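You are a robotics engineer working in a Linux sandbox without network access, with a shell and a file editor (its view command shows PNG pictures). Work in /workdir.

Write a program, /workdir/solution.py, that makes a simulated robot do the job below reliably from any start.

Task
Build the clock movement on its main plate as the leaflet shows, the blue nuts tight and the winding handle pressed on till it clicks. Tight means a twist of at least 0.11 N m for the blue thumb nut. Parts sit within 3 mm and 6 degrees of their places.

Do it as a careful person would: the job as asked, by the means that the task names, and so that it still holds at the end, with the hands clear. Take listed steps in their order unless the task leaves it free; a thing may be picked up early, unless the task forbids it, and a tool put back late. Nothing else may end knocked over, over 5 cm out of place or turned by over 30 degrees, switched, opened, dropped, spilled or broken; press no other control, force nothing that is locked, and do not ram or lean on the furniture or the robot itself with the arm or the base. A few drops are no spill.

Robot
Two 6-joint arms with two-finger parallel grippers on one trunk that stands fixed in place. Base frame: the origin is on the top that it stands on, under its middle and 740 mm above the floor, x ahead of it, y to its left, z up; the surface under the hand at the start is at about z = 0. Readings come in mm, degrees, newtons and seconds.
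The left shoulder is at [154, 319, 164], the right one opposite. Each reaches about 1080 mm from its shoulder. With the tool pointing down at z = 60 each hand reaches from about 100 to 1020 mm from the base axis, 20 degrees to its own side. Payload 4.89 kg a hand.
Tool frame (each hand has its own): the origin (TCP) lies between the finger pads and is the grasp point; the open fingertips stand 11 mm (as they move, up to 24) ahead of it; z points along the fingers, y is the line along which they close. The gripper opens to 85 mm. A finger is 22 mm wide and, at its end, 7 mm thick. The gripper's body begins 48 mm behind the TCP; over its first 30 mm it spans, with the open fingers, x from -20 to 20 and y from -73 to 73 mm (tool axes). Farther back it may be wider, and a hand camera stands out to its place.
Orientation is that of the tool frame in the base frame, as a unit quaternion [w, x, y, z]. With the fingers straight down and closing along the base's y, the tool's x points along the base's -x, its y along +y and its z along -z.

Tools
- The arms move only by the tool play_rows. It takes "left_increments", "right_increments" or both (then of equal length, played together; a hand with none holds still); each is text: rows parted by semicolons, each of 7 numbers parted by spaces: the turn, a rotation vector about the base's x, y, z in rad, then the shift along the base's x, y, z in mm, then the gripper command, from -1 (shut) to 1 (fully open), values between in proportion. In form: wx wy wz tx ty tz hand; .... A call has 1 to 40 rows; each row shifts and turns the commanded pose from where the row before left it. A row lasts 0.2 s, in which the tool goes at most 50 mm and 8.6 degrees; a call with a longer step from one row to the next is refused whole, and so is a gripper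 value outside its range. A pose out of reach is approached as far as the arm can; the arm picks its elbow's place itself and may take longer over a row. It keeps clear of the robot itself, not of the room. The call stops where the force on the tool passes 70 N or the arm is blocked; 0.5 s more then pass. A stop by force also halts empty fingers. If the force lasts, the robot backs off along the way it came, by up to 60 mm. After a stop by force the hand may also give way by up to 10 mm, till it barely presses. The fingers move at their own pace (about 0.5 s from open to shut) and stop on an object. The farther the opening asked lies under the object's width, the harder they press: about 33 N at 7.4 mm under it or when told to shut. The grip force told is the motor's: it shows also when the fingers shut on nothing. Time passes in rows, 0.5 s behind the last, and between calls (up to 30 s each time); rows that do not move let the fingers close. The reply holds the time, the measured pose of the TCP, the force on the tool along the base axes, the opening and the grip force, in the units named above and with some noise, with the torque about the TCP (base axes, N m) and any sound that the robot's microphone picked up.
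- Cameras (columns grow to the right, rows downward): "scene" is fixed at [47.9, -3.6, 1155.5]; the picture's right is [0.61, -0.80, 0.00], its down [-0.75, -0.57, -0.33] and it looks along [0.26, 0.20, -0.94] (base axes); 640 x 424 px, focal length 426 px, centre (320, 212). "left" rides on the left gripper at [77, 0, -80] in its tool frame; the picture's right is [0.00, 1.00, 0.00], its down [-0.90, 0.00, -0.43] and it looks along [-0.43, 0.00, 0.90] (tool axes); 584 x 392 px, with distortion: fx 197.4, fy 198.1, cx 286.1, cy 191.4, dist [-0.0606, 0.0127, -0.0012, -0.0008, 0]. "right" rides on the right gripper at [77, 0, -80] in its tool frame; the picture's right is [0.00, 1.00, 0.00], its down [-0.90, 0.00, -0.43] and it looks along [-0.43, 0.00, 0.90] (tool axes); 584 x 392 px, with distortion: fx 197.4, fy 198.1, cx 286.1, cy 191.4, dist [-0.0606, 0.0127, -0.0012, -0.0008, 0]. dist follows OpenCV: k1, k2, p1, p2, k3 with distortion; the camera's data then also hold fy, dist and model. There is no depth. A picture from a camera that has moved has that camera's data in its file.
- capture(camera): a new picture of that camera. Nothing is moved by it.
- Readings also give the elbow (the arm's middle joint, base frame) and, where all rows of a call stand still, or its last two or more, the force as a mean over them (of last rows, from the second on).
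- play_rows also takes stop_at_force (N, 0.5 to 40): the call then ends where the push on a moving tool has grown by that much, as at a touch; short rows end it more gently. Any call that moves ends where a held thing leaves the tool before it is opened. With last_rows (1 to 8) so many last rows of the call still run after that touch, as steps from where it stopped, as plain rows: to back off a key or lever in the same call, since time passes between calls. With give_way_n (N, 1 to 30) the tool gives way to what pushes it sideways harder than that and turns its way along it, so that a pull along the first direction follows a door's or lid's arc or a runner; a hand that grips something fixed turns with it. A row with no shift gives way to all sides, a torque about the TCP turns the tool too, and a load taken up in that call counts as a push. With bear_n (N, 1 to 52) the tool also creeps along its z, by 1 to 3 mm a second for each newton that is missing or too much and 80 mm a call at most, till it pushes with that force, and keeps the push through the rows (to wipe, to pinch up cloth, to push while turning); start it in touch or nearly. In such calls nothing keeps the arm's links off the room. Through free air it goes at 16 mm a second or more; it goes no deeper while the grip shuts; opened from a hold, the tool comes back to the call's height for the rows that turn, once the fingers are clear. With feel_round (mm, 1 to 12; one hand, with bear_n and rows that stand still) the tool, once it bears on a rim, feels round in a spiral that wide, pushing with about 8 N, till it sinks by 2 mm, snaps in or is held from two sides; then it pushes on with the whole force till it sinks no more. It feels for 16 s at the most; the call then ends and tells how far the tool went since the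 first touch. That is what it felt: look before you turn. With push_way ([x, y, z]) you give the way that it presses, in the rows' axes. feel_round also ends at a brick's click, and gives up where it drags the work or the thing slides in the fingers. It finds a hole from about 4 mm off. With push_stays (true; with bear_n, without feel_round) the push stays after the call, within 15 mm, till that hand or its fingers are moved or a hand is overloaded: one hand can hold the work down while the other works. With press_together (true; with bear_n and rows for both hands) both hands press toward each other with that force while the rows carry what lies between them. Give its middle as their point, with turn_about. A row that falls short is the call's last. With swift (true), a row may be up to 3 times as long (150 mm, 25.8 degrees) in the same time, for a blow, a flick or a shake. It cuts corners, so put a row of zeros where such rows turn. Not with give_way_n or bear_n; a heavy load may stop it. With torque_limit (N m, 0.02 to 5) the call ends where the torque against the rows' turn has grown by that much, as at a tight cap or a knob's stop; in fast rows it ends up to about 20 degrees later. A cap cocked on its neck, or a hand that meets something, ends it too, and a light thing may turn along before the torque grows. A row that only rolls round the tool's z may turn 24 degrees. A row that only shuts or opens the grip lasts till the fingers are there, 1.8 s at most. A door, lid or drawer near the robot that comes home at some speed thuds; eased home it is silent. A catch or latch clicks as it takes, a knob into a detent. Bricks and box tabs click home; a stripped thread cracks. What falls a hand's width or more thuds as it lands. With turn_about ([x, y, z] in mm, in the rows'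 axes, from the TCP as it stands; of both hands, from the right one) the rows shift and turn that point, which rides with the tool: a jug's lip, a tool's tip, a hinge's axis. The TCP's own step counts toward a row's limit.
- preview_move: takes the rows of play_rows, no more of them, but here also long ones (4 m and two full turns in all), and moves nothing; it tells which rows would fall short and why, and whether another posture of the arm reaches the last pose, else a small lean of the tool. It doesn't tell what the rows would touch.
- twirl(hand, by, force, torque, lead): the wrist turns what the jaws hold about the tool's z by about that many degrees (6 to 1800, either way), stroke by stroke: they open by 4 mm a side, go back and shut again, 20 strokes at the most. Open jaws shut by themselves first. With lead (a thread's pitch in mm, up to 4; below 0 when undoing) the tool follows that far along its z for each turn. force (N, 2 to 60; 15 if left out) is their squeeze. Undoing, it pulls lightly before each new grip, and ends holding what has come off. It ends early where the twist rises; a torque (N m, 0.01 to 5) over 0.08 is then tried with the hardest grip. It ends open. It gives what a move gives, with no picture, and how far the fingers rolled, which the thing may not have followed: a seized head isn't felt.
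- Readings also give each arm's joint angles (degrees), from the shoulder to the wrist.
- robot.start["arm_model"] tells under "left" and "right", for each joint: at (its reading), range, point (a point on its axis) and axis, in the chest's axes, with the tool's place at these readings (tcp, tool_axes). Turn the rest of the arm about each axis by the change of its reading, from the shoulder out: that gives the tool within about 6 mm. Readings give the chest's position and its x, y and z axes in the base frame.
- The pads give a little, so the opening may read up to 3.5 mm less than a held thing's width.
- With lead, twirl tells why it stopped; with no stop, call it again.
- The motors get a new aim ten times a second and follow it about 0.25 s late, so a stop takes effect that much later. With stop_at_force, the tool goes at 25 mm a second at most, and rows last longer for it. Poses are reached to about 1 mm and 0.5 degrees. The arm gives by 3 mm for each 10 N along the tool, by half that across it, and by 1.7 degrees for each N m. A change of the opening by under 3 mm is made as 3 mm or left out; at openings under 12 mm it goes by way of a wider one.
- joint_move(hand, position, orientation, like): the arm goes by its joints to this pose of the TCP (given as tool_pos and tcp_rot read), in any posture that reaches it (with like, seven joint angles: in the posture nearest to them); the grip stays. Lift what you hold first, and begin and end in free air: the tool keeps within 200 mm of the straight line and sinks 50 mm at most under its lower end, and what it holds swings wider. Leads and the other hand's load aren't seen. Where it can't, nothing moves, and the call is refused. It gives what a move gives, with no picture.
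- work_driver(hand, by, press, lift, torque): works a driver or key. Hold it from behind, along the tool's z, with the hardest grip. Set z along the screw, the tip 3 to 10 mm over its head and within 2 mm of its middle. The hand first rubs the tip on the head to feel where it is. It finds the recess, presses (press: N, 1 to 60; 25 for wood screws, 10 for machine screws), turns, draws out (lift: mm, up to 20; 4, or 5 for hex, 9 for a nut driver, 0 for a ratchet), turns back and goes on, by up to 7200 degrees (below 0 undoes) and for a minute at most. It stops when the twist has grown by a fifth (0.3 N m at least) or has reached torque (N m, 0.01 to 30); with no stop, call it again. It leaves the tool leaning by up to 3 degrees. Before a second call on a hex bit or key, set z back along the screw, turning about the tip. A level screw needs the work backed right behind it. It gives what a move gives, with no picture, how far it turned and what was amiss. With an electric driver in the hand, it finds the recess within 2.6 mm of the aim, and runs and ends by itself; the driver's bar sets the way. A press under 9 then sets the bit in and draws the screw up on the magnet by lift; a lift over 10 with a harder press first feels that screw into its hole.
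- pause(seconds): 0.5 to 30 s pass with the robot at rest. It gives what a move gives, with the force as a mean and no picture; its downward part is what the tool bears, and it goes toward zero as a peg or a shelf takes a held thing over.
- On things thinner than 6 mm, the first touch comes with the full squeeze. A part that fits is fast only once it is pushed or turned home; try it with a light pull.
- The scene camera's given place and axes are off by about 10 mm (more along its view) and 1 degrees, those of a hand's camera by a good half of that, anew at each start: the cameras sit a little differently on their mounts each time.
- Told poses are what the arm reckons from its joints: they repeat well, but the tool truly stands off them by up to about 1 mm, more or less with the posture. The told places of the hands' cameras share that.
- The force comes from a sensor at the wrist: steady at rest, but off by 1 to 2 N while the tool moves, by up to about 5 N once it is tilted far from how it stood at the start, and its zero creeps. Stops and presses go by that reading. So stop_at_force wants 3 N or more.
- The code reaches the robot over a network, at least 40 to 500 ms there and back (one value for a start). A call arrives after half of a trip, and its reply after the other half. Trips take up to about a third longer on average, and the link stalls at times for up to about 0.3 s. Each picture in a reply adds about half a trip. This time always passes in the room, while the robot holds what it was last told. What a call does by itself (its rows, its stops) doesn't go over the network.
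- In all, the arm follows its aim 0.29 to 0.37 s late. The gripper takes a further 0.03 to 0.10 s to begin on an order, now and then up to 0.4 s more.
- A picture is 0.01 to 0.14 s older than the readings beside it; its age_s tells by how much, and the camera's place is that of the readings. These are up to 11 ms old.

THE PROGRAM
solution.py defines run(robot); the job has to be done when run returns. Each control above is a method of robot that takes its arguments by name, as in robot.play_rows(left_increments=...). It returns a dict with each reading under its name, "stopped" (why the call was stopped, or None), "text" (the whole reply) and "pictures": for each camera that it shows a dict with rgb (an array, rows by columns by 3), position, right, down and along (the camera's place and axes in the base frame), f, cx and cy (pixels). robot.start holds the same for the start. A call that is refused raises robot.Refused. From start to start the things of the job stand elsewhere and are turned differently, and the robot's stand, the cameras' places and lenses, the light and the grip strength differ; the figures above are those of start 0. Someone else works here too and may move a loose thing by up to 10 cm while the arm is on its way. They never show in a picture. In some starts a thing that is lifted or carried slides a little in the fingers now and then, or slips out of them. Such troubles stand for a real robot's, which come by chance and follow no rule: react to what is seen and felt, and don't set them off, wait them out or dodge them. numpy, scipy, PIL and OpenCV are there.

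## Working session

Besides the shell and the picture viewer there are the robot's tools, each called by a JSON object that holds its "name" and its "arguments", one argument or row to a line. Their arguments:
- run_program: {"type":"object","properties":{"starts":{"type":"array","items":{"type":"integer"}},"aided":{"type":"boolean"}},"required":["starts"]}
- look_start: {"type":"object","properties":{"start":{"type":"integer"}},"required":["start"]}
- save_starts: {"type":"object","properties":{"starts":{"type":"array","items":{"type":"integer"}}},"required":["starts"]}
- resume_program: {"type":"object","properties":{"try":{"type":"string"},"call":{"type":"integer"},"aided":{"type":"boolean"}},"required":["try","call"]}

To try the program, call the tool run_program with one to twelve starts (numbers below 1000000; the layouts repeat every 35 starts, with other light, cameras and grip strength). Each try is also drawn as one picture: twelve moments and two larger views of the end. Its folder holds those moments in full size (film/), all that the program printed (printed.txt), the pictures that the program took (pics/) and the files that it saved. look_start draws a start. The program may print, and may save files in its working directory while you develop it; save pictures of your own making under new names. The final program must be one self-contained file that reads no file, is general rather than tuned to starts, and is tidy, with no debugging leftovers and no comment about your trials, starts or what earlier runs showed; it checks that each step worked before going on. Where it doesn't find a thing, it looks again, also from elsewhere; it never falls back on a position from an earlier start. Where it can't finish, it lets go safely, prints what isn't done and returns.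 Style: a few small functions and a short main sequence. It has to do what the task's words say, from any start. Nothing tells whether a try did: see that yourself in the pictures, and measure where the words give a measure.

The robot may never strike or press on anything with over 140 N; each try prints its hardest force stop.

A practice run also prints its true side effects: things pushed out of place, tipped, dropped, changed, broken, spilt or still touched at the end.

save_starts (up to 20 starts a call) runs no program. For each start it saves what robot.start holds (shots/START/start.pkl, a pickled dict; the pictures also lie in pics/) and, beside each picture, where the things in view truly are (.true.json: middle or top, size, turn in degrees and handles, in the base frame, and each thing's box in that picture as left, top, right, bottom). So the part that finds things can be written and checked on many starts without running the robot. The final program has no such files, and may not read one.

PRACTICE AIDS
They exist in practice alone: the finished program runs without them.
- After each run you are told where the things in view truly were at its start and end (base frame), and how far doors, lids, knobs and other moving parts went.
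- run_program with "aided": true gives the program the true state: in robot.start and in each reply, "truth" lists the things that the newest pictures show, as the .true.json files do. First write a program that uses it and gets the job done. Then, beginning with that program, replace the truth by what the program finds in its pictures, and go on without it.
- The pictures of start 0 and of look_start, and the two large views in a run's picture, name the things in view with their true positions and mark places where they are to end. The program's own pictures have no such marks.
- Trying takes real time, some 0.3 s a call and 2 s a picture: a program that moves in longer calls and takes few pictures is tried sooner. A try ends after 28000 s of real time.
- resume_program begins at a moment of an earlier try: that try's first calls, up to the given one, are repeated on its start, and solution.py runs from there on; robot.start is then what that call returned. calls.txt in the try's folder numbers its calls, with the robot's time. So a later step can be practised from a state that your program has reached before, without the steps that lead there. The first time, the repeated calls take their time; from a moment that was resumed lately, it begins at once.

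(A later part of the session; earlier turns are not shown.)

```bash
cd /workdir; cat src/40_arm.py src/50_cell.py src/55_survey.py
```

```text
# ---------------------------------------------------------------- the arms

UPPER_ARM, FOREARM, WRIST_LINK, HAND_LENGTH = 425.0, 392.0, 100.0, 242.0
SHOULDER_OFFSET, WRIST_OFFSET = 138.0, 134.0
STILL = [np.zeros(6)] * 2
RAISED, PARKED = (20, 380, 880, 90, 90, 0), (90, 280, 935, 90, 90, 0)


class Linkage:
    """One arm's geometry. A posture is (azimuth, wrist radius, wrist height, pitch, lean, roll)."""

    def __init__(self, start, side):
        self.foot = np.add(start["arm_model"][side]["point"][0], start["chest position"])
        self.mirror = np.array([1.0, -np.sign(self.foot[1]), 1.0])

    def plane(self, azimuth):
        return heading(azimuth) * self.mirror, heading(azimuth + 90) * self.mirror

    def posture(self, tool):
        wrist = tool.p - HAND_LENGTH * tool.axis - self.foot
        x, y, z = (wrist * self.mirror)
        radius = np.sqrt(max(x * x + y * y - WRIST_OFFSET ** 2, 0))
        azimuth = np.degrees(np.arctan2(y, x) - np.arctan2(WRIST_OFFSET, radius))
        out, side = self.plane(azimuth)
        pitch = np.degrees(np.arctan2(tool.axis @ out, -tool.axis[2]))
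        link = np.cos(np.radians(pitch)) * out + np.sin(np.radians(pitch)) * UP
        roll = np.degrees(np.arctan2(tool.R[:, 1] @ link, -tool.R[:, 0] @ link))
        return np.array([azimuth, radius, z + self.foot[2], 90 - pitch, angle(tool.axis, side), roll])

    def tool(self, posture):
        azimuth, radius, height, pitch, lean, roll = posture
        out, side = self.plane(azimuth)
        pitch, lean, roll = np.radians([pitch, lean, roll])
        link = np.sin(pitch) * out + np.cos(pitch) * UP
        z = np.cos(lean) * side + np.sin(lean) * (np.cos(pitch) * out - np.sin(pitch) * UP)
        x = -np.cos(roll) * link + np.sin(roll) * np.cross(z, -link)
        wrist = self.foot + radius * out + WRIST_OFFSET * side + (height - self.foot[2]) * UP
        return Pose(wrist + HAND_LENGTH * z, np.c_[x, np.cross(z, x), z])

    def links(self, posture):
        """Balls (x, y, z, radius) that cover the arm, or None where the posture is out of reach."""
        azimuth, radius, height, pitch, lean, roll = posture
        out, side = self.plane(azimuth)
        r = radius - WRIST_LINK * np.sin(np.radians(pitch))
        h = height - self.foot[2] - WRIST_LINK * np.cos(np.radians(pitch))
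        bend = (r * r + h * h - UPPER_ARM ** 2 - FOREARM ** 2) / (2 * UPPER_ARM * FOREARM)
        if not -0.94 < bend < 0.97 or abs(roll) > 168 or radius < 180 or abs(azimuth) > 165 or not 25 < lean < 155:
            return None
        bend = np.arccos(bend)
        lift = np.arctan2(r, h) - np.arctan2(FOREARM * np.sin(bend), UPPER_ARM + FOREARM * np.cos(bend))
        elbow = self.foot + UPPER_ARM * (np.sin(lift) * out + np.cos(lift) * UP)
        knuckle = self.foot + r * out + h * UP
        tool = self.tool(posture)
        wrist = tool.p - HAND_LENGTH * tool.axis
        chain = [(self.foot + SHOULDER_OFFSET * side, 62), (elbow + SHOULDER_OFFSET * side, 62), (elbow, 62),
                 (knuckle, 45), (knuckle + WRIST_OFFSET * side, 55), (wrist, 55), (tool.p - 120 * tool.axis, 45)]
        return np.vstack([np.linspace(np.r_[a], np.r_[b], 6) for a, b in zip(chain, chain[1:])])

    def arc(self, start, goal):
        """Tool poses from start to goal, swinging round the arm's foot."""
        a, b = self.posture(start), self.posture(goal)
        count = 1
        while True:
            poses = [self.tool(posture) for posture in np.linspace(a, b, count + 1)]
            for pose, z in zip(poses, np.linspace(start.p[2], goal.p[2], count + 1)):
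                pose.p[2] = z
            steps = np.array([p.step_to(q) for p, q in zip(poses, poses[1:])])
            excess = max(np.linalg.norm(steps[:, :3], axis=1).max() / 49, np.linalg.norm(steps[:, 3:], axis=1).max() / 0.147)
            if excess <= 1:
                return poses
            count = max(count + 1, int(count * excess))


def row_text(steps, grip):
    return "; ".join(" ".join(f"{v:.5f}" for v in (*step[3:], *step[:3], grip)) for step in steps)


class Hand:
    """One arm with its gripper and camera. The offset brings its readings into line with the other arm's."""

    def __init__(self, robot, side):
        self.robot, self.side = robot, side
        self.linkage = Linkage(robot.start, side)
        self.reply = robot.start
        self.opening = 85.0
        self.mount, self.offset = Pose(), np.zeros(3)

    def reading(self, name):
        return np.array(self.reply[f"{self.side}_{name}"])

    @property
    def pose(self):
        w, x, y, z = self.reading("tcp_rot")
        return Pose(self.reading("tool_pos") + self.offset, Rotation.from_quat([x, y, z, w]).as_matrix())

    @property
    def width(self):
        return float(self.reading("grip_width"))

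    @property
    def push(self):
        """The upward force on the tool."""
        return float(self.reading("ft_force")[2])

    def play(self, steps, **options):
        """Plays the steps; tells whether something stopped them."""
        for i in range(0, len(steps), 40):
            rows = {f"{self.side}_increments": row_text(steps[i:i + 40], self.opening / 42.5 - 1)}
            self.reply = self.robot.play_rows(**rows, **options)
            if self.reply["stopped"]:
                return True
        return False

    def allows(self, poses):
        """Whether the arm can go through these poses without meeting the robot."""
        poses = [poses[i] for i in np.unique(np.linspace(0, len(poses) - 1, 41).round().astype(int))]
        rows = row_text([a.step_to(b) for a, b in zip(poses, poses[1:])], self.opening / 42.5 - 1)
        try:
            return "every row is in reach" in self.robot.preview_move(**{f"{self.side}_increments": rows})["text"]
        except self.robot.Refused:
            return False

    def look(self):
        return View(self.robot.capture(camera=self.side)["pictures"][self.side], self)

    def follow(self, poses, rest=1, **options):
        return self.play([a.step_to(b) for a, b in zip(poses, poses[1:])] + [np.zeros(6)] * rest, **options)

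    def slide(self, goal, pace=45.0, **options):
        return self.follow(line(self.pose, goal, pace), **options)

    def settle(self, goal):
        """Corrects the pose till the readings agree with the goal."""
        for _ in range(5):
            if self.slide(goal, 10, rest=2):
                raise Trouble(f"the hand was stopped: {self.reply['stopped']}")
            error = self.pose.step_to(goal)
            if np.linalg.norm(error[:2]) < 0.35 and abs(error[2]) < 1 and np.linalg.norm(error[3:]) < 0.005:
                return

    def lower(self, height, slowly=7.0, force=4.0):
        """Goes straight down, the last stretch slowly. At a touch it stops and eases off; tells whether it did."""
        free, start = self.push, self.pose
        drop = max(start.p[2] - height, 0.0)
        near, goal = start + UP * min(slowly - drop, 0.0), start + UP * -drop
        if not self.follow(line(start, near, 4) + line(near, goal, 1)[1:], rest=2, stop_at_force=force):
            return False
        self.ease_off(free)
        return True

    def ease_off(self, free):
        for _ in range(5):
            if self.push - free > 1.5:
                self.play([np.r_[0, 0, 0.2 + 0.25 * (self.push - free), 0, 0, 0], *STILL])

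    def lift(self, height, pace=8.0):
        if self.slide(self.pose + height * UP, pace):
            raise Trouble(f"the lift was cut short: {self.reply['stopped']}")

    def holds(self, width):
        return self.opening == 0 and -min(4, 0.7 * width) < self.width - width < 2.5

    def grip(self, opening):
        self.opening = opening
        self.play(STILL)


def line(start, goal, pace=45.0):
    step = start.step_to(goal)
    count = int(max(1, np.ceil(np.linalg.norm(step[:3]) / pace), np.ceil(np.linalg.norm(step[3:]) / 0.147)))
    return [start.nudged(step * k / count) for k in range(count + 1)]
# ---------------------------------------------------------------- getting about

TRAVEL = 170.0
STAND = [drum(106, 0, 40), block((-50, 50), (-30, 30), (40, 105)),
         bar((-20, 0, 100), (-140, 0, 1000), 44, 44, normal=unit((15, 0, 2)))]


def furniture(plate):
    """The two walls, the neighbouring kit, the bench's edge and the leaflets, which stand fixed round the plate."""
    easel = Pose((0, 238, 0), turn((1, 0, 0), 60))
    leaflets = placed([block(span, (0, 300), (-150, 0)) for span in ((-240, 240), (-900, -420))], easel)
    return placed([block((628, 1500), (-1500, 1500), (0, 2000)), block((-1500, 1500), (436, 1500), (0, 2000)),
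                   block((-1000, -425), (-120, 230), (0, 100)), block((-600, 600), (-900, -308), (-2, 0)),
                   *leaflets], plate)


@functools.cache
def hand_skin(opening):
    """Points on the fingers' ends, and sparser ones on the rest of the hand."""
    solids = gripper(opening)
    return skin(solids[:4], 2.5), skin(solids[4:], 7)


def raised(pose, height=TRAVEL):
    return pose + UP * max(0.0, height - pose.p[2])


def viewpoints(target, height, yaw, tilt=0.0):
    """Tool poses from which the camera sees the target, those nearest to the wish first."""
    choices = itertools.product(range(-180, 180, 20), (0, -0.5, 0.5, -1, 1, -1.6, 1.6), (0, 25, 60, 110, 180))
    for swerve, aside, extra in sorted(choices, key=lambda c: abs(c[0]) / 50 + abs(c[1]) * 1.5 + c[2] / 50):
        axes = downward(yaw + swerve, -tilt)
        far = height + extra
        yield Pose(target + axes @ (0.4 * (far + 80) - 77, aside * far, -far), axes)


class Cell:
    """Both hands, of which one works while the other is parked, and all they must keep clear of."""

    def __init__(self, robot):
        self.hands = Hand(robot, "left"), Hand(robot, "right")
        self.hand = self.hands[1]
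        self.body = STAND + [drum(156, 0, 235, at=hand.linkage.foot[:2]) for hand in self.hands]
        self.plate = self.floor = self.last_seen = None
        self.furniture, self.main_plate = [], []
        self.parts, self.built, self.failures = [], [], []

    def set_plate(self, plate):
        self.plate, self.furniture, self.main_plate = plate, furniture(plate), placed(PLATE, plate)

    def park(self):
        if not all(self.go(self.hand.linkage.tool(posture)) for posture in (RAISED, PARKED)):
            raise Trouble(f"the {self.hand.side} arm could not be parked")

    def use(self, hand):
        if hand is not self.hand:
            self.park()
            self.hand = hand

    def by_ease(self, point):
        """The hands, the one that works more easily at this point first."""
        return sorted(self.hands, key=lambda hand: abs(np.linalg.norm((point - hand.linkage.foot)[:2]) - 540))

    def obstacles(self, but=None):
        parts = [solid for part in self.parts + self.built if part is not but for solid in part.solids]
        return self.main_plate + parts + (self.floor.pegs if self.floor else [])

    def arm_fits(self, hand, tool, obstacles=()):
        links = hand.linkage.links(hand.linkage.posture(tool))
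        if links is None:
            return False
        centres, radii = links[:, :3], links[:, 3]
        return (all((solid.distance(centres) > radii + 12).all() for solid in self.furniture)
                and all((solid.distance(centres) > radii + 5).all() for solid in nearby(obstacles, centres, 60))
                and (centres[:, 2] > radii + 15).all())

    def clearance(self, hand, tool, opening, obstacles, rises=(0,)):
        """How far the hand stays from everything at this pose and so far above it; negative where it cannot be."""
        fingers, rest = (tool(points) for points in hand_skin(round(opening)))
        if rest[:, 2].min() < 13 or not self.arm_fits(hand, tool, obstacles):
            return -1.0
        return min(gap(np.vstack([fingers + rise * UP for rise in rises]), obstacles), gap(rest, obstacles, 19) - 4,
                   gap(np.vstack([fingers, rest]), self.furniture + self.body, 23) - 8)

    def route(self, goal, onward=()):
        """Poses that lead up, over and down to the goal, from where the onward ones can follow; or None."""
        hand = self.hand
        start, end = raised(hand.pose), raised(goal)
        azimuth, radius, *_, roll = (hand.linkage.posture(start) + hand.linkage.posture(end)) / 2
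        detours = [hand.linkage.tool((min(azimuth, most), max(radius, 400), height, 90, 90, roll))
                   for most in (35, 10) for height in (450, 600, 800)]
        for stops in [(start, end)] + [(start, detour, end) for detour in detours]:
            across = [pose for a, b in zip(stops, stops[1:]) for pose in hand.linkage.arc(a, b)[1:]]
            poses = [*line(hand.pose, start), start, *across, *line(end, goal)]
            if all(self.arm_fits(hand, pose) for pose in across) and hand.allows([*poses, *onward]):
                return poses
        return None

    def go(self, goal, onward=()):
        """Moves there if there is a way; tells whether there was."""
        poses = self.route(goal, onward)
        if poses and (self.hand.follow(poses) or np.linalg.norm(self.hand.pose.p - goal.p) > 6):
            raise Trouble(f"the way was cut short: {self.hand.reply['stopped']}")
        return poses is not None

    def look_at(self, target, height, yaw, tilt=0.0):
        """A list with one picture of the target, empty if the working hand finds no viewpoint."""
        hand, obstacles = self.hand, self.obstacles()
        free = (pose for pose in viewpoints(target, height, yaw, tilt)
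                if self.clearance(hand, pose, max(hand.opening, hand.width), obstacles) > 12)
        return [hand.look()] if any(self.go(pose) for pose in itertools.islice(free, 8)) else []
# ---------------------------------------------------------------- looking round


def find_plate(cell):
    for x, y, yaw in ((260, -100, 0), (330, 50, 180), (300, -280, 90), (300, 250, 0)):
        for view in cell.look_at(np.array([x + 70.0, y, 0]), 320, yaw):
            plate = spot_plate(view)
            if plate:
                return plate
    raise Trouble("the main plate was not found")


def measure_plate(cell):
    """Calibrates the working hand's camera on the plate; returns the plate's pose for that hand, and the pictures."""
    views = []
    for height in (100, 125, 80):
        for x, y, yaw, tilt in ((-45, 0, -80, 0), (0, 0, -30, 25), (45, 10, 0, 0), (-45, -10, 30, 0),
                                (45, 0, 80, 0), (0, 0, 120, 25), (0, 0, 170, 0)):
            views += cell.look_at(cell.plate((x, y, PLATE_TOP)), height, yaw, tilt)
        if len(views) > 3:
            plate = calibrate(cell.hand, cell.plate, views)
            if edge_support(PLATE, plate, views, spacing=3) > 0.45:
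                return plate, views
    raise Trouble(f"the {cell.hand.side} camera could not be set on the main plate")


def bench_views(cell, variant=0):
    """Pictures of those stretches of the bench that lie handier for the working hand than for the other."""
    views = []
    for row, y in enumerate((-170, 10, 180)):
        for column, x in enumerate((-330, -200, -70, 70, 240)[::1 if row % 2 else -1]):
            target = cell.plate((x + 40 * variant, y, 0))
            if cell.by_ease(target)[0] is cell.hand:
                views += cell.look_at(target, 140, (0, 90, 170, -90)[(column + 2 * row + variant) % 4])
    return views


def missing(cell):
    """The kinds, with repeats, that are neither built in nor known to lie anywhere."""
    known = collections.Counter(part.kind for part in cell.parts + cell.built)
    return list((collections.Counter(KINDS[name] for name, *_ in STEPS) - known).elements())


def take_stock(cell, views, grid, doubted=()):
    """Looks for the doubted parts and the missing ones in the views, and brings the list of parts up to date."""
    cell.parts = [part for part in cell.parts if part not in doubted]
    known = [solid for part in cell.parts + cell.built for solid in part.solids]
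    grey = [solid for solid in cell.main_plate if solid.colour == STEEL]
    coloured = [solid for solid in cell.main_plate if solid.colour != STEEL]
    for view in views:
        view.explain_grey(grey + cell.furniture[-2:])
        view.explain(coloured + view.own_hand + cell.furniture[:-2] + cell.body, 2.5)
        view.explain(known)
    found = discover(missing(cell), views, grid, cell.main_plate[1:3] + cell.body, doubted)
    cell.parts += found
    return found


def inspect(cell, place, height=65, yaws=(-110, 0, 110)):
    """Takes a close look round the place; returns the parts found there afresh."""
    views = [view for yaw in yaws for view in cell.look_at(place, height, yaw)]
    doubted = [part for part in cell.parts if np.linalg.norm((part.middle - place)[:2]) < 45]
    return take_stock(cell, views, cell.floor.around(place, 150), doubted) if len(views) > 1 else []


def follow_up(cell, views, count):
    """While parts are missing, looks closely at what the views show but nothing explains."""
    looked = []
    for spot in hot_spots(views, cell.floor.grid) if missing(cell) else ():
        if missing(cell) and len(looked) < count and all(np.linalg.norm(spot - other) > 50 for other in looked):
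            cell.use(cell.by_ease(spot)[0])
            inspect(cell, spot)
            looked.append(spot)


def survey(cell):
    """Finds the plate, sets both cameras on it, and finds the boards and the parts."""
    left, right = cell.hands
    cell.use(left)
    cell.set_plate(find_plate(cell))
    plate, views = measure_plate(cell)
    cell.set_plate(plate)
    views += bench_views(cell)
    cell.use(right)
    plate, more = measure_plate(cell)
    right.offset = cell.plate.p - plate.p
    views += more + bench_views(cell)
    cell.floor = Floor(cell.plate, views)
    take_stock(cell, views, cell.floor.grid)
    cell.floor.pegs = [peg for peg in cell.floor.pegs
                       if all(distance(part.solids, peg.pose.p + 5 * UP) > 12 for part in cell.parts)]
    follow_up(cell, views, 5)


def locate(cell, kind):
    """The loose parts of this kind. If none is known, it looks round where one last was, then all over the bench."""
    for variant in (None, 1, -1):
        if any(part.kind is kind for part in cell.parts):
            break
        if variant:
            views = []
            for hand in sorted(cell.hands, key=lambda hand: hand is not cell.hand):
                cell.use(hand)
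                views += bench_views(cell, variant)
            take_stock(cell, views, cell.floor.grid, cell.parts)
            follow_up(cell, views, 8)
        elif cell.last_seen is not None:
            inspect(cell, cell.last_seen * (1, 1, 0), 150, (-135, -45, 45, 135))
    return [part for part in cell.parts if part.kind is kind]
```

```bash
cd /workdir; cat src/60_plan.py src/70_build.py src/90_main.py
```

```text
# ---------------------------------------------------------------- choosing a grip

MOST_SLANT, HOVER, RISES = 60, 50.0, (0, 8, 18, 32)


class Hold:
    """A stretch of a part, along the z of place, across which the pads may close; spins are the ways they may."""

    def __init__(self, name, width, bottom, top, cost=0.0, spins=(), place=Pose()):
        self.width, self.bottom, self.top, self.cost, self.spins, self.place = width, bottom, top, cost, spins, place
        self.guards = placed(SHAPES[name] + ([drum(41, 31.2, 33.4)] if name == "fork" else []), place.inverse())

    @functools.cache
    def layouts(self, spin, lean):
        """Places of the fingertips at which the pads cover the stretch and miss the rest of the part, with costs."""
        axes, length = downward(spin, lean), self.top - self.bottom
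        x, z = np.meshgrid(np.arange(-12, 12.1, 1.5), np.arange(self.bottom - 14, self.top + 14, 0.5))
        tips = np.outer(x, heading(spin)) + np.outer(z, UP)
        x, _, z = ((np.outer(np.linspace(self.bottom, self.top, 40), UP) - tips[:, None]) @ axes).T
        covered = np.clip(np.minimum(11 - np.abs(x), -z) / 2.5, 0, 1) * (z > -35)
        share = np.minimum(covered.mean(0) * length / min(length, 10), 1)
        costs = 1.5 / (share + 1e-6) - 1.5 + ((0.02 * np.abs(x) - 0.01 * z) * covered).sum(0) / (covered.sum(0) + 1e-6)
        tips, costs = tips[share > 0.25], costs[share > 0.25]
        pad = block((-11, 11), (0, 0), (-37, 0)).outline(UP, 2)[0]
        pads = np.unique(np.vstack([pad + side * (self.width / 2 + 0.7) * ASIDE for side in (-1, 1)]), axis=0)
        free = distance(self.guards, tips[:, None] + pads @ axes.T).min(1) > 0.65
        return tips[free], costs[free]


def drum_holds(name, *costs):
    return [Hold(name, 2 * solid.half[0], *solid.bounds[2::3], cost) for solid, cost in zip(SHAPES[name], costs)]


def bar_hold(name, link, cost=0.0, width=10):
    a, b = (np.array([*hole, 0]) for hole in HOLES[name][link:link + 2])
    return Hold(name, width, 0, 4, cost, (0, 180), Pose((a + b) / 2, frame(UP, b - a)))


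HOLDS = {**{name: drum_holds(name, 0, 2.5, 1.5) for name in ("centre", "third", "fourth", "escape")},
         "barrel": drum_holds("barrel", 0, 2), "fork": drum_holds("fork", 0, 1.5),
         "balance": drum_holds("balance", 2, 0, 1.5), "ratchet": drum_holds("ratchet", 0, 2),
         "pillar": drum_holds("pillar", 0), "nut": drum_holds("nut", 0),
         "handle": [Hold("handle", 3, 15.7, 22, 0, (0, 180)), Hold("handle", 39, 25.4, 27.4, 1, (-90, 90))],
         "barrel bridge": [bar_hold("barrel bridge", link, cost) for link, cost in ((1, 0), (0, 2), (2, 2))],
         "train bridge": [bar_hold("train bridge", 0), bar_hold("train bridge", 5, 0.5)]}
# How each kind may be put down: its tilts, with costs.
RESTS = collections.defaultdict(lambda: {0: 0, 72: 4, -72: 4}, nut={0: 0, 90: 4, -90: 4}, handle={0: 0, 98: 4, -98: 4},
                                pillar={0: 0, 180: 0, -180: 0, 90: 4, -90: 4}, **{name: {0: 0} for name in HOLES})

Grip = collections.namedtuple("Grip", "tool width opening")
Plan = collections.namedtuple("Plan", "cost hand part grip goal is_seat")


def cheapest(options, work_out):
    """Yields (cost, result) in order, for options (first cost, ...); work_out gives the rest only where needed."""
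    queue = [(option[0], i, False, option[1:]) for i, option in enumerate(options)]
    heapq.heapify(queue)
    while queue:
        cost, i, is_done, item = heapq.heappop(queue)
        if is_done:
            yield cost, item
        else:
            extra, item = work_out(*item)
            if extra < np.inf:
                heapq.heappush(queue, (cost + extra, i, True, item))


class Planner:
    """Ways for one hand to take a part where it lies, and to bring it to its seat or to a better place."""

    def __init__(self, cell, hand, part):
        self.cell, self.hand, self.part = cell, hand, part
        self.obstacles, self.own, self.known = cell.obstacles(but=part), part.solids, {}

    def cost_at(self, tool, opening):
        """A cost for bringing the hand straight down to this pose; inf where it cannot get there."""
        key = (opening, *np.round(tool.p, 1), *np.round(tool.R[:, :2].ravel(), 2))
            least = self.cell.clearance(self.hand, tool, opening, self.obstacles, RISES)
            _, radius, _, _, lean, roll = self.hand.linkage.posture(tool)
            failed = sum(hand is self.hand and np.linalg.norm(pose.step_to(tool) / np.repeat((15, 0.5), 3)) < 1
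                         for hand, pose in self.cell.failures)
            strain = (roll / 180) ** 2 + ((lean - 90) / 55) ** 2 + ((radius - 540) / 380) ** 4
            self.known[key] = 4 / least + strain + 3 * failed if least > 0.6 else np.inf

    def ways(self, leans):
        """Options (cost, hold, spin, lean, opening) whose fingers point down well enough and close about level."""
        for hold in HOLDS[self.part.kind.name]:
            axes = self.part.pose.R @ hold.place.R
            level = np.degrees(np.arctan2(axes[2, 1], axes[2, 0])) if self.part.pose.tilt > 1 else 0
            for spin, lean in itertools.product(hold.spins or level + np.arange(0, 360, 15), leans):
                _, slope, down = (axes @ downward(spin, lean))[2]
                slant = np.degrees(np.arccos(np.clip(-down, -1, 1)))
                if slant < MOST_SLANT and abs(slope) < 0.45:
                    for play, extra in ((10, 0), (6, 1.2)):
                        yield hold.cost + (slant / 45) ** 2 + 3 * abs(slope) + extra, hold, spin, lean, hold.width + play

    @functools.cache
    def grip(self, hold, spin, lean, opening, tilt=0):
        """The cost of the best grip of this sort from which the part can be put down at that tilt, and the grip."""
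        tips, costs = hold.layouts(spin if hold.spins else 0, lean)
        tips, axes = tips if hold.spins else tips @ turn(UP, spin).T, downward(spin, lean)
        corners = [(x, side * y, z) for x in (-11, 0, 11) for side in (-1, 1)
                   for y, z in ((hold.width / 2, 0), (opening / 2 + 7, 0), (opening / 2 + 14, -5))]
        ends, up = hold.place(tips[:, None] + corners @ axes.T), hold.place.R @ turn(heading(spin + 90), -tilt) @ UP
        high = self.cell.floor.gap(self.part.pose(ends)).min(1, initial=99) > 0.7
        high &= (ends @ up).min(1, initial=99) > (self.part.kind.skin @ up).min() + 0.6 - 5 * self.part.kind.is_flat
        if not high.any():
            return np.inf, None
        best = np.where(high, costs, np.inf).argmin()
        tool = hold.place @ Pose(tips[best] - fingertip(hold.width) * axes[:, 2], axes)
        fingers, rest = ((self.part.pose @ tool)(points) for points in hand_skin(round(opening)))
        if gap(np.vstack([rest] + [fingers + rise * UP for rise in range(0, 40, 5)]), self.own, 1) < 0.3:
            return np.inf, None
        return costs[best] + self.cost_at(self.part.pose @ tool, opening), Grip(tool, hold.width, opening)

    def seatings(self, seat):
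        """Plans that take the upright part straight to its seat, cheapest first."""
        def work_out(hold, spin, lean, opening, yaw):
            cost, grip = self.grip(hold, spin, lean, opening)
            goal = seat @ Pose(R=turn(UP, yaw))
            return (cost + self.cost_at(goal @ grip.tool, grip.width + 6), (grip, goal)) if grip else (cost, None)

        kind = self.part.kind
        yaws = range(0, 360, 15) if kind.is_round else (0, 180) if kind.name == "handle" else (0,)
        ways = [way for way in self.ways([0]) if way[1].cost < 0.9 and self.part.is_upright]
        for cost, (grip, goal) in cheapest([(*way, yaw) for way in ways for yaw in yaws], work_out):
            yield Plan(cost, self.hand, self.part, grip, goal, True)

    def relays(self, spots):
        """Plans that put the part down on one of the spots, upright if that can be done; about cheapest first."""
        def work_out(hold, spin, lean, opening, tilt):
            cost, grip = self.grip(hold, spin, lean, opening, tilt)
            return cost, (grip, lean + tilt)

        options = [(cost + extra + ((lean + tilt) / 45) ** 2, hold, spin, lean, opening, tilt)
                   for cost, hold, spin, lean, opening in self.ways(range(-170, 181, 10))
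                   for tilt, extra in RESTS[self.part.kind.name].items() if abs(lean + tilt) < MOST_SLANT]
        for cost, (grip, lean) in itertools.islice(cheapest(options, work_out), 30):
            for extra, goal in itertools.islice(self.set_downs(grip, lean, spots), 3):
                yield Plan(cost + extra, self.hand, self.part, grip, goal, False)

    def set_downs(self, grip, lean, spots):
        """Poses of the part on the spots with the tool leaning so, each with its cost, cheapest first."""
        def work_out(spot, yaw):
            axes = downward(yaw, lean) @ grip.tool.R.T
            bottom = (self.part.kind.skin @ axes[2]).min()
            goal = Pose(spot - (axes @ self.part.kind.middle) * (1, 1, 0) - bottom * UP, axes)
            return self.cost_at(goal @ grip.tool, grip.width + 12), goal

        return cheapest([(cost, spot, yaw) for cost, spot in spots for yaw in range(0, 360, 30)], work_out)


def free_spots(cell, hand, part, fitters):
    """A few bare places (cost, place) for the part that this hand and one of the fitters reach, away from its own."""
    floor, kind = cell.floor, part.kind
    bare = floor.room > (55 if kind.is_flat else 31 if kind.name == "barrel" else 20)
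    places, room = floor.grid[bare][::3], floor.room[bare][::3]
    places[:, 2] = BOARD_TOP * (floor.inside(places) > 0)
    things = [solid for other in cell.parts for solid in other.solids] + cell.main_plate[:1] + cell.body
    clear = distance(things + cell.furniture, places + 20 * UP)
    reaches = {arm: np.linalg.norm((places - arm.linkage.foot)[:, :2], axis=1) for arm in cell.hands}
    strains = {arm: ((reach - 550) / 270) ** 4 for arm, reach in reaches.items()}
    costs = (30 / room + (70 / np.maximum(clear, 1)) ** 2 + np.linalg.norm(places - part.middle, axis=1) / 400
             + strains[hand] + np.min([strains[arm] for arm in fitters], axis=0))
    spots = []
    for i in np.argsort(costs):
        if len(spots) < 8 and clear[i] > kind.radius + 15 and all(np.linalg.norm(places[i] - p) > 45 for _, p in spots):
            spots.append((costs[i], places[i]))
    return spots


def plans(cell, hand, part, seat):
    """Ways for the hand to bring the part to the seat, or else nearer to that; only the latter if seat is None."""
    planner = Planner(cell, hand, part)
    if seat:
        yield from itertools.islice(planner.seatings(seat), 12)
    over = Pose((seat @ HOLDS[part.kind.name][0].place if seat else cell.plate).p + 40 * UP)
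    fitters = [arm for arm in cell.hands
               if sum(cell.arm_fits(arm, over @ Pose(R=downward(yaw))) for yaw in range(0, 360, 30)) > 5]
    yield from planner.relays(free_spots(cell, hand, part, fitters or cell.hands))


def best_plan(cell, part, seat):
    """The better of the two hands' first plans, or None."""
    firsts = [plan for hand in cell.hands for plan in itertools.islice(plans(cell, hand, part, seat), 1)]
    return min(firsts, key=lambda plan: plan.cost + 4 * (not plan.is_seat) + (plan.hand is not cell.hand), default=None)
# ---------------------------------------------------------------- handling the parts

NUT_TORQUE, NUT_LEAD = 0.16, 1.5


def reachable_plan(cell, part, seat):
    """The working hand's first plan whose two ends the robot agrees to, or None."""
    refused = []
    for plan in itertools.islice(plans(cell, cell.hand, part, seat), 60):
        for tool in (part.pose @ plan.grip.tool, plan.goal @ plan.grip.tool):
            if any(np.abs(tool.step_to(other)).max() < 0.01 for other in refused):
                break
            if not cell.route(tool):
                refused.append(tool)
                cell.failures.append((cell.hand, tool))
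                break
        else:
            return plan
        if len(refused) > 12:
            break
    return None


def go_over(cell, tool, height):
    if not cell.go(tool + height * UP, [tool]):
        raise Trouble("no way was found")


def take(cell, plan):
    """Grips the part and lifts it; returns its pose in the tool's frame."""
    hand, part, grip = cell.hand, plan.part, plan.grip
    hand.opening = grip.opening
    go_over(cell, part.pose @ grip.tool, HOVER)
    view = hand.look()
    part.fit(part.views + [view], part.screens, (2, 1.5))
    if edge_support(part.kind.shape, part.pose, [view], part.screens) < 0.45 * part.support:
        raise Trouble(f"the {part.kind.name} is no longer where it was")
    goal = part.pose @ grip.tool
    hand.settle(goal + 18 * UP)
    hand.lower(goal.p[2])
    x, _, z, _, lean, _ = Pose().step_to(goal.inverse() @ hand.pose)
    if hand.pose.p[2] - goal.p[2] > 3:
        cell.failures.append((hand, goal))
        raise Trouble(f"the fingers met something beside the {part.kind.name}")
    hand.grip(0)
    if not hand.holds(grip.width):
        cell.failures.append((hand, goal))
        raise Trouble(f"the grip on the {part.kind.name} missed")
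    hand.lift(24)
    return (grip.tool @ Pose().nudged(np.array([x, 0, z, 0, lean, 0]))).inverse()


def check_hold(hand, view, kind, held, width):
    """Where the view shows the part in the tool's frame."""
    if not hand.holds(width):
        raise Trouble(f"the {kind.name} slipped out")
    pads = Pose((0, 0, fingertip(width) - 5))
    shape, tool = placed(kind.shape, pads.inverse() @ held), hand.pose @ pads
    slack = (1, 0.5, 0.03, 1e-4, 1e-4, 1e-4 if kind.is_round else 0.01)
    pose = fit_edges(shape, tool, [view], slack, (3, 2, 1.5), axes=tool.R)
    return hand.pose.inverse() @ pose @ pads.inverse() @ held


def let_go(hand, width, play):
    hand.grip(width + 5)
    hand.grip(width + play)
    hand.lift(30)


def put_down(cell, plan, held):
    """Sets the held part down on the bench."""
    hand, part = cell.hand, plan.part
    go_over(cell, plan.goal @ held.inverse(), 20)
    held = check_hold(hand, hand.look(), part.kind, held, plan.grip.width)
    goal = plan.goal @ held.inverse()
    hand.settle(goal + 10 * UP)
    hand.lower(goal.p[2] - 3, slowly=13, force=3.5)
    part.pose = hand.pose @ held
    let_go(hand, plan.grip.width, 12)


def slide_on(hand, seated, entry):
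    """Lowers the held part over its pin; the heights are the tool's, at the seat and where the pin is met."""
    for _ in range(2):
        if hand.lower(max(entry - 5, seated), slowly=9) and hand.pose.p[2] > entry - 3.5:
            free = hand.push
            hand.play(STILL + STILL[:1], bear_n=8, feel_round=5)
            hand.ease_off(free)
        if hand.pose.p[2] < entry - 3.5:
            hand.lower(seated - 2, force=6)
            return
    raise Trouble("the part would not go on its pin")


def tighten(hand):
    for _ in range(6):
        hand.reply = hand.robot.twirl(hand=hand.side, by=900, force=15, torque=NUT_TORQUE, lead=NUT_LEAD)
        hand.opening = hand.width
        if "torque asked" in (hand.reply["stopped"] or ""):
            return
    raise Trouble("the nut did not come tight")


def press_home(hand):
    free = hand.push
    for _ in range(30):
        hand.play([np.r_[0, 0, -1.5, 0, 0, 0], *STILL])
        if hand.reply.get("heard") or hand.push - free > 48:
            break
    clicked = hand.reply.get("heard")
    hand.ease_off(free)
    if not clicked:
        raise Trouble("the handle did not click")


def put_on(cell, plan, held, entry):
    """Puts the held part on its pin, and makes it fast if it is a nut or the handle."""
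    hand, kind, width = cell.hand, plan.part.kind, plan.grip.width
    rise = entry - plan.goal.p[2]
    go_over(cell, plan.goal @ held.inverse(), rise + 12)
    view = hand.look()
    held = check_hold(hand, view, kind, held, width)
    screens = placed(kind.shape, hand.pose @ held) + [solid for part in cell.built for solid in part.solids]
    plate = fit_edges(PLATE, cell.plate, [view], (2, 2, 1, 1e-5, 1e-5, 0.003), (3, 2, 1.5, 1.5), screens, 2)
    goal = plate @ cell.plate.inverse() @ plan.goal @ held.inverse()
    hand.settle(goal + (rise + 4) * UP)
    if kind.name == "nut":
        hand.lower(goal.p[2], slowly=15)
        tighten(hand)
    else:
        slide_on(hand, goal.p[2], goal.p[2] + rise)
        if kind.name == "handle":
            press_home(hand)
    let_go(hand, width, 6)


def sits_right(cell, part):
    """Whether a look from above shows the part on its seat."""
    view = cell.hand.look()
    screens = [solid for other in cell.built for solid in other.solids]
    return edge_support(part.kind.shape, part.pose, [view], screens) > -1


def move(cell, plan, entry):
    """Carries the plan out; tells whether the part is on its seat now."""
    hand, part = cell.hand, plan.part
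    held = take(cell, plan)
    if not plan.is_seat:
        put_down(cell, plan, held)
        return False
    try:
        put_on(cell, plan, held, entry)
    except Trouble:
        if hand.holds(plan.grip.width):
            hand.lift(50)
            put_down(cell, plan._replace(goal=part.pose), held)
        raise
    part.pose = plan.goal
    if not sits_right(cell, part):
        raise Trouble(f"the {part.kind.name} is not on its seat")
    cell.parts.remove(part)
    cell.built.append(part)
    return True


def approach(cell, parts, seat):
    """Picks a part and a hand, looks closely, and returns a plan; without one, returns the part as it was seen."""
    parts = sorted(parts, key=lambda part: (not part.is_upright, np.linalg.norm(part.middle - cell.hand.pose.p)))
    plan = next(filter(None, (best_plan(cell, part, seat) for part in parts)), None)
    part = plan.part if plan else parts[0]
    cell.use(plan.hand if plan else cell.by_ease(part.middle)[0])
    cell.last_seen = part.middle
    seen = [other for other in inspect(cell, part.middle)
            if other.kind is part.kind and np.linalg.norm(other.middle - part.middle) < 25]
    if not seen:
        raise Trouble(f"the {part.kind.name} is not where it was thought to be")
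    part = min(seen, key=lambda other: np.linalg.norm(other.middle - part.middle))
    return reachable_plan(cell, part, seat), part


def fit_part(cell, name, seat, entry):
    """Brings a part of this kind to its seat, standing it up or clearing round it first where that is needed."""
    for _ in range(12):
        parts = locate(cell, KINDS[name])
        if not parts:
            raise Trouble(f"no {name} was found")
        try:
            plan, part = approach(cell, parts, cell.plate @ seat)
            neighbours = [other for other in cell.parts
                          if other is not part and distance(other.solids, part.middle) < 60]
            if not plan and neighbours:
                plan, part = approach(cell, neighbours, None)
            if plan and move(cell, plan, entry):
                return
        except Trouble as trouble:
            print(f"Trying again: {trouble}.")
            recover(cell)
    raise Trouble(f"the {name} could not be fitted")


def recover(cell):
    hand = cell.hand
    cell.last_seen = hand.pose.p
    hand.grip(max(hand.opening, hand.width + 8))
    hand.slide(raised(hand.pose), 15)
def run(robot):
    cell = Cell(robot)
    try:
        survey(cell)
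        for step in STEPS:
            fit_part(cell, *step)
    except Trouble as trouble:
        print(f"Stopped: {trouble}. Not fitted: {', '.join(name for name, *_ in STEPS[len(cell.built):])}.")
    cell.park()
```

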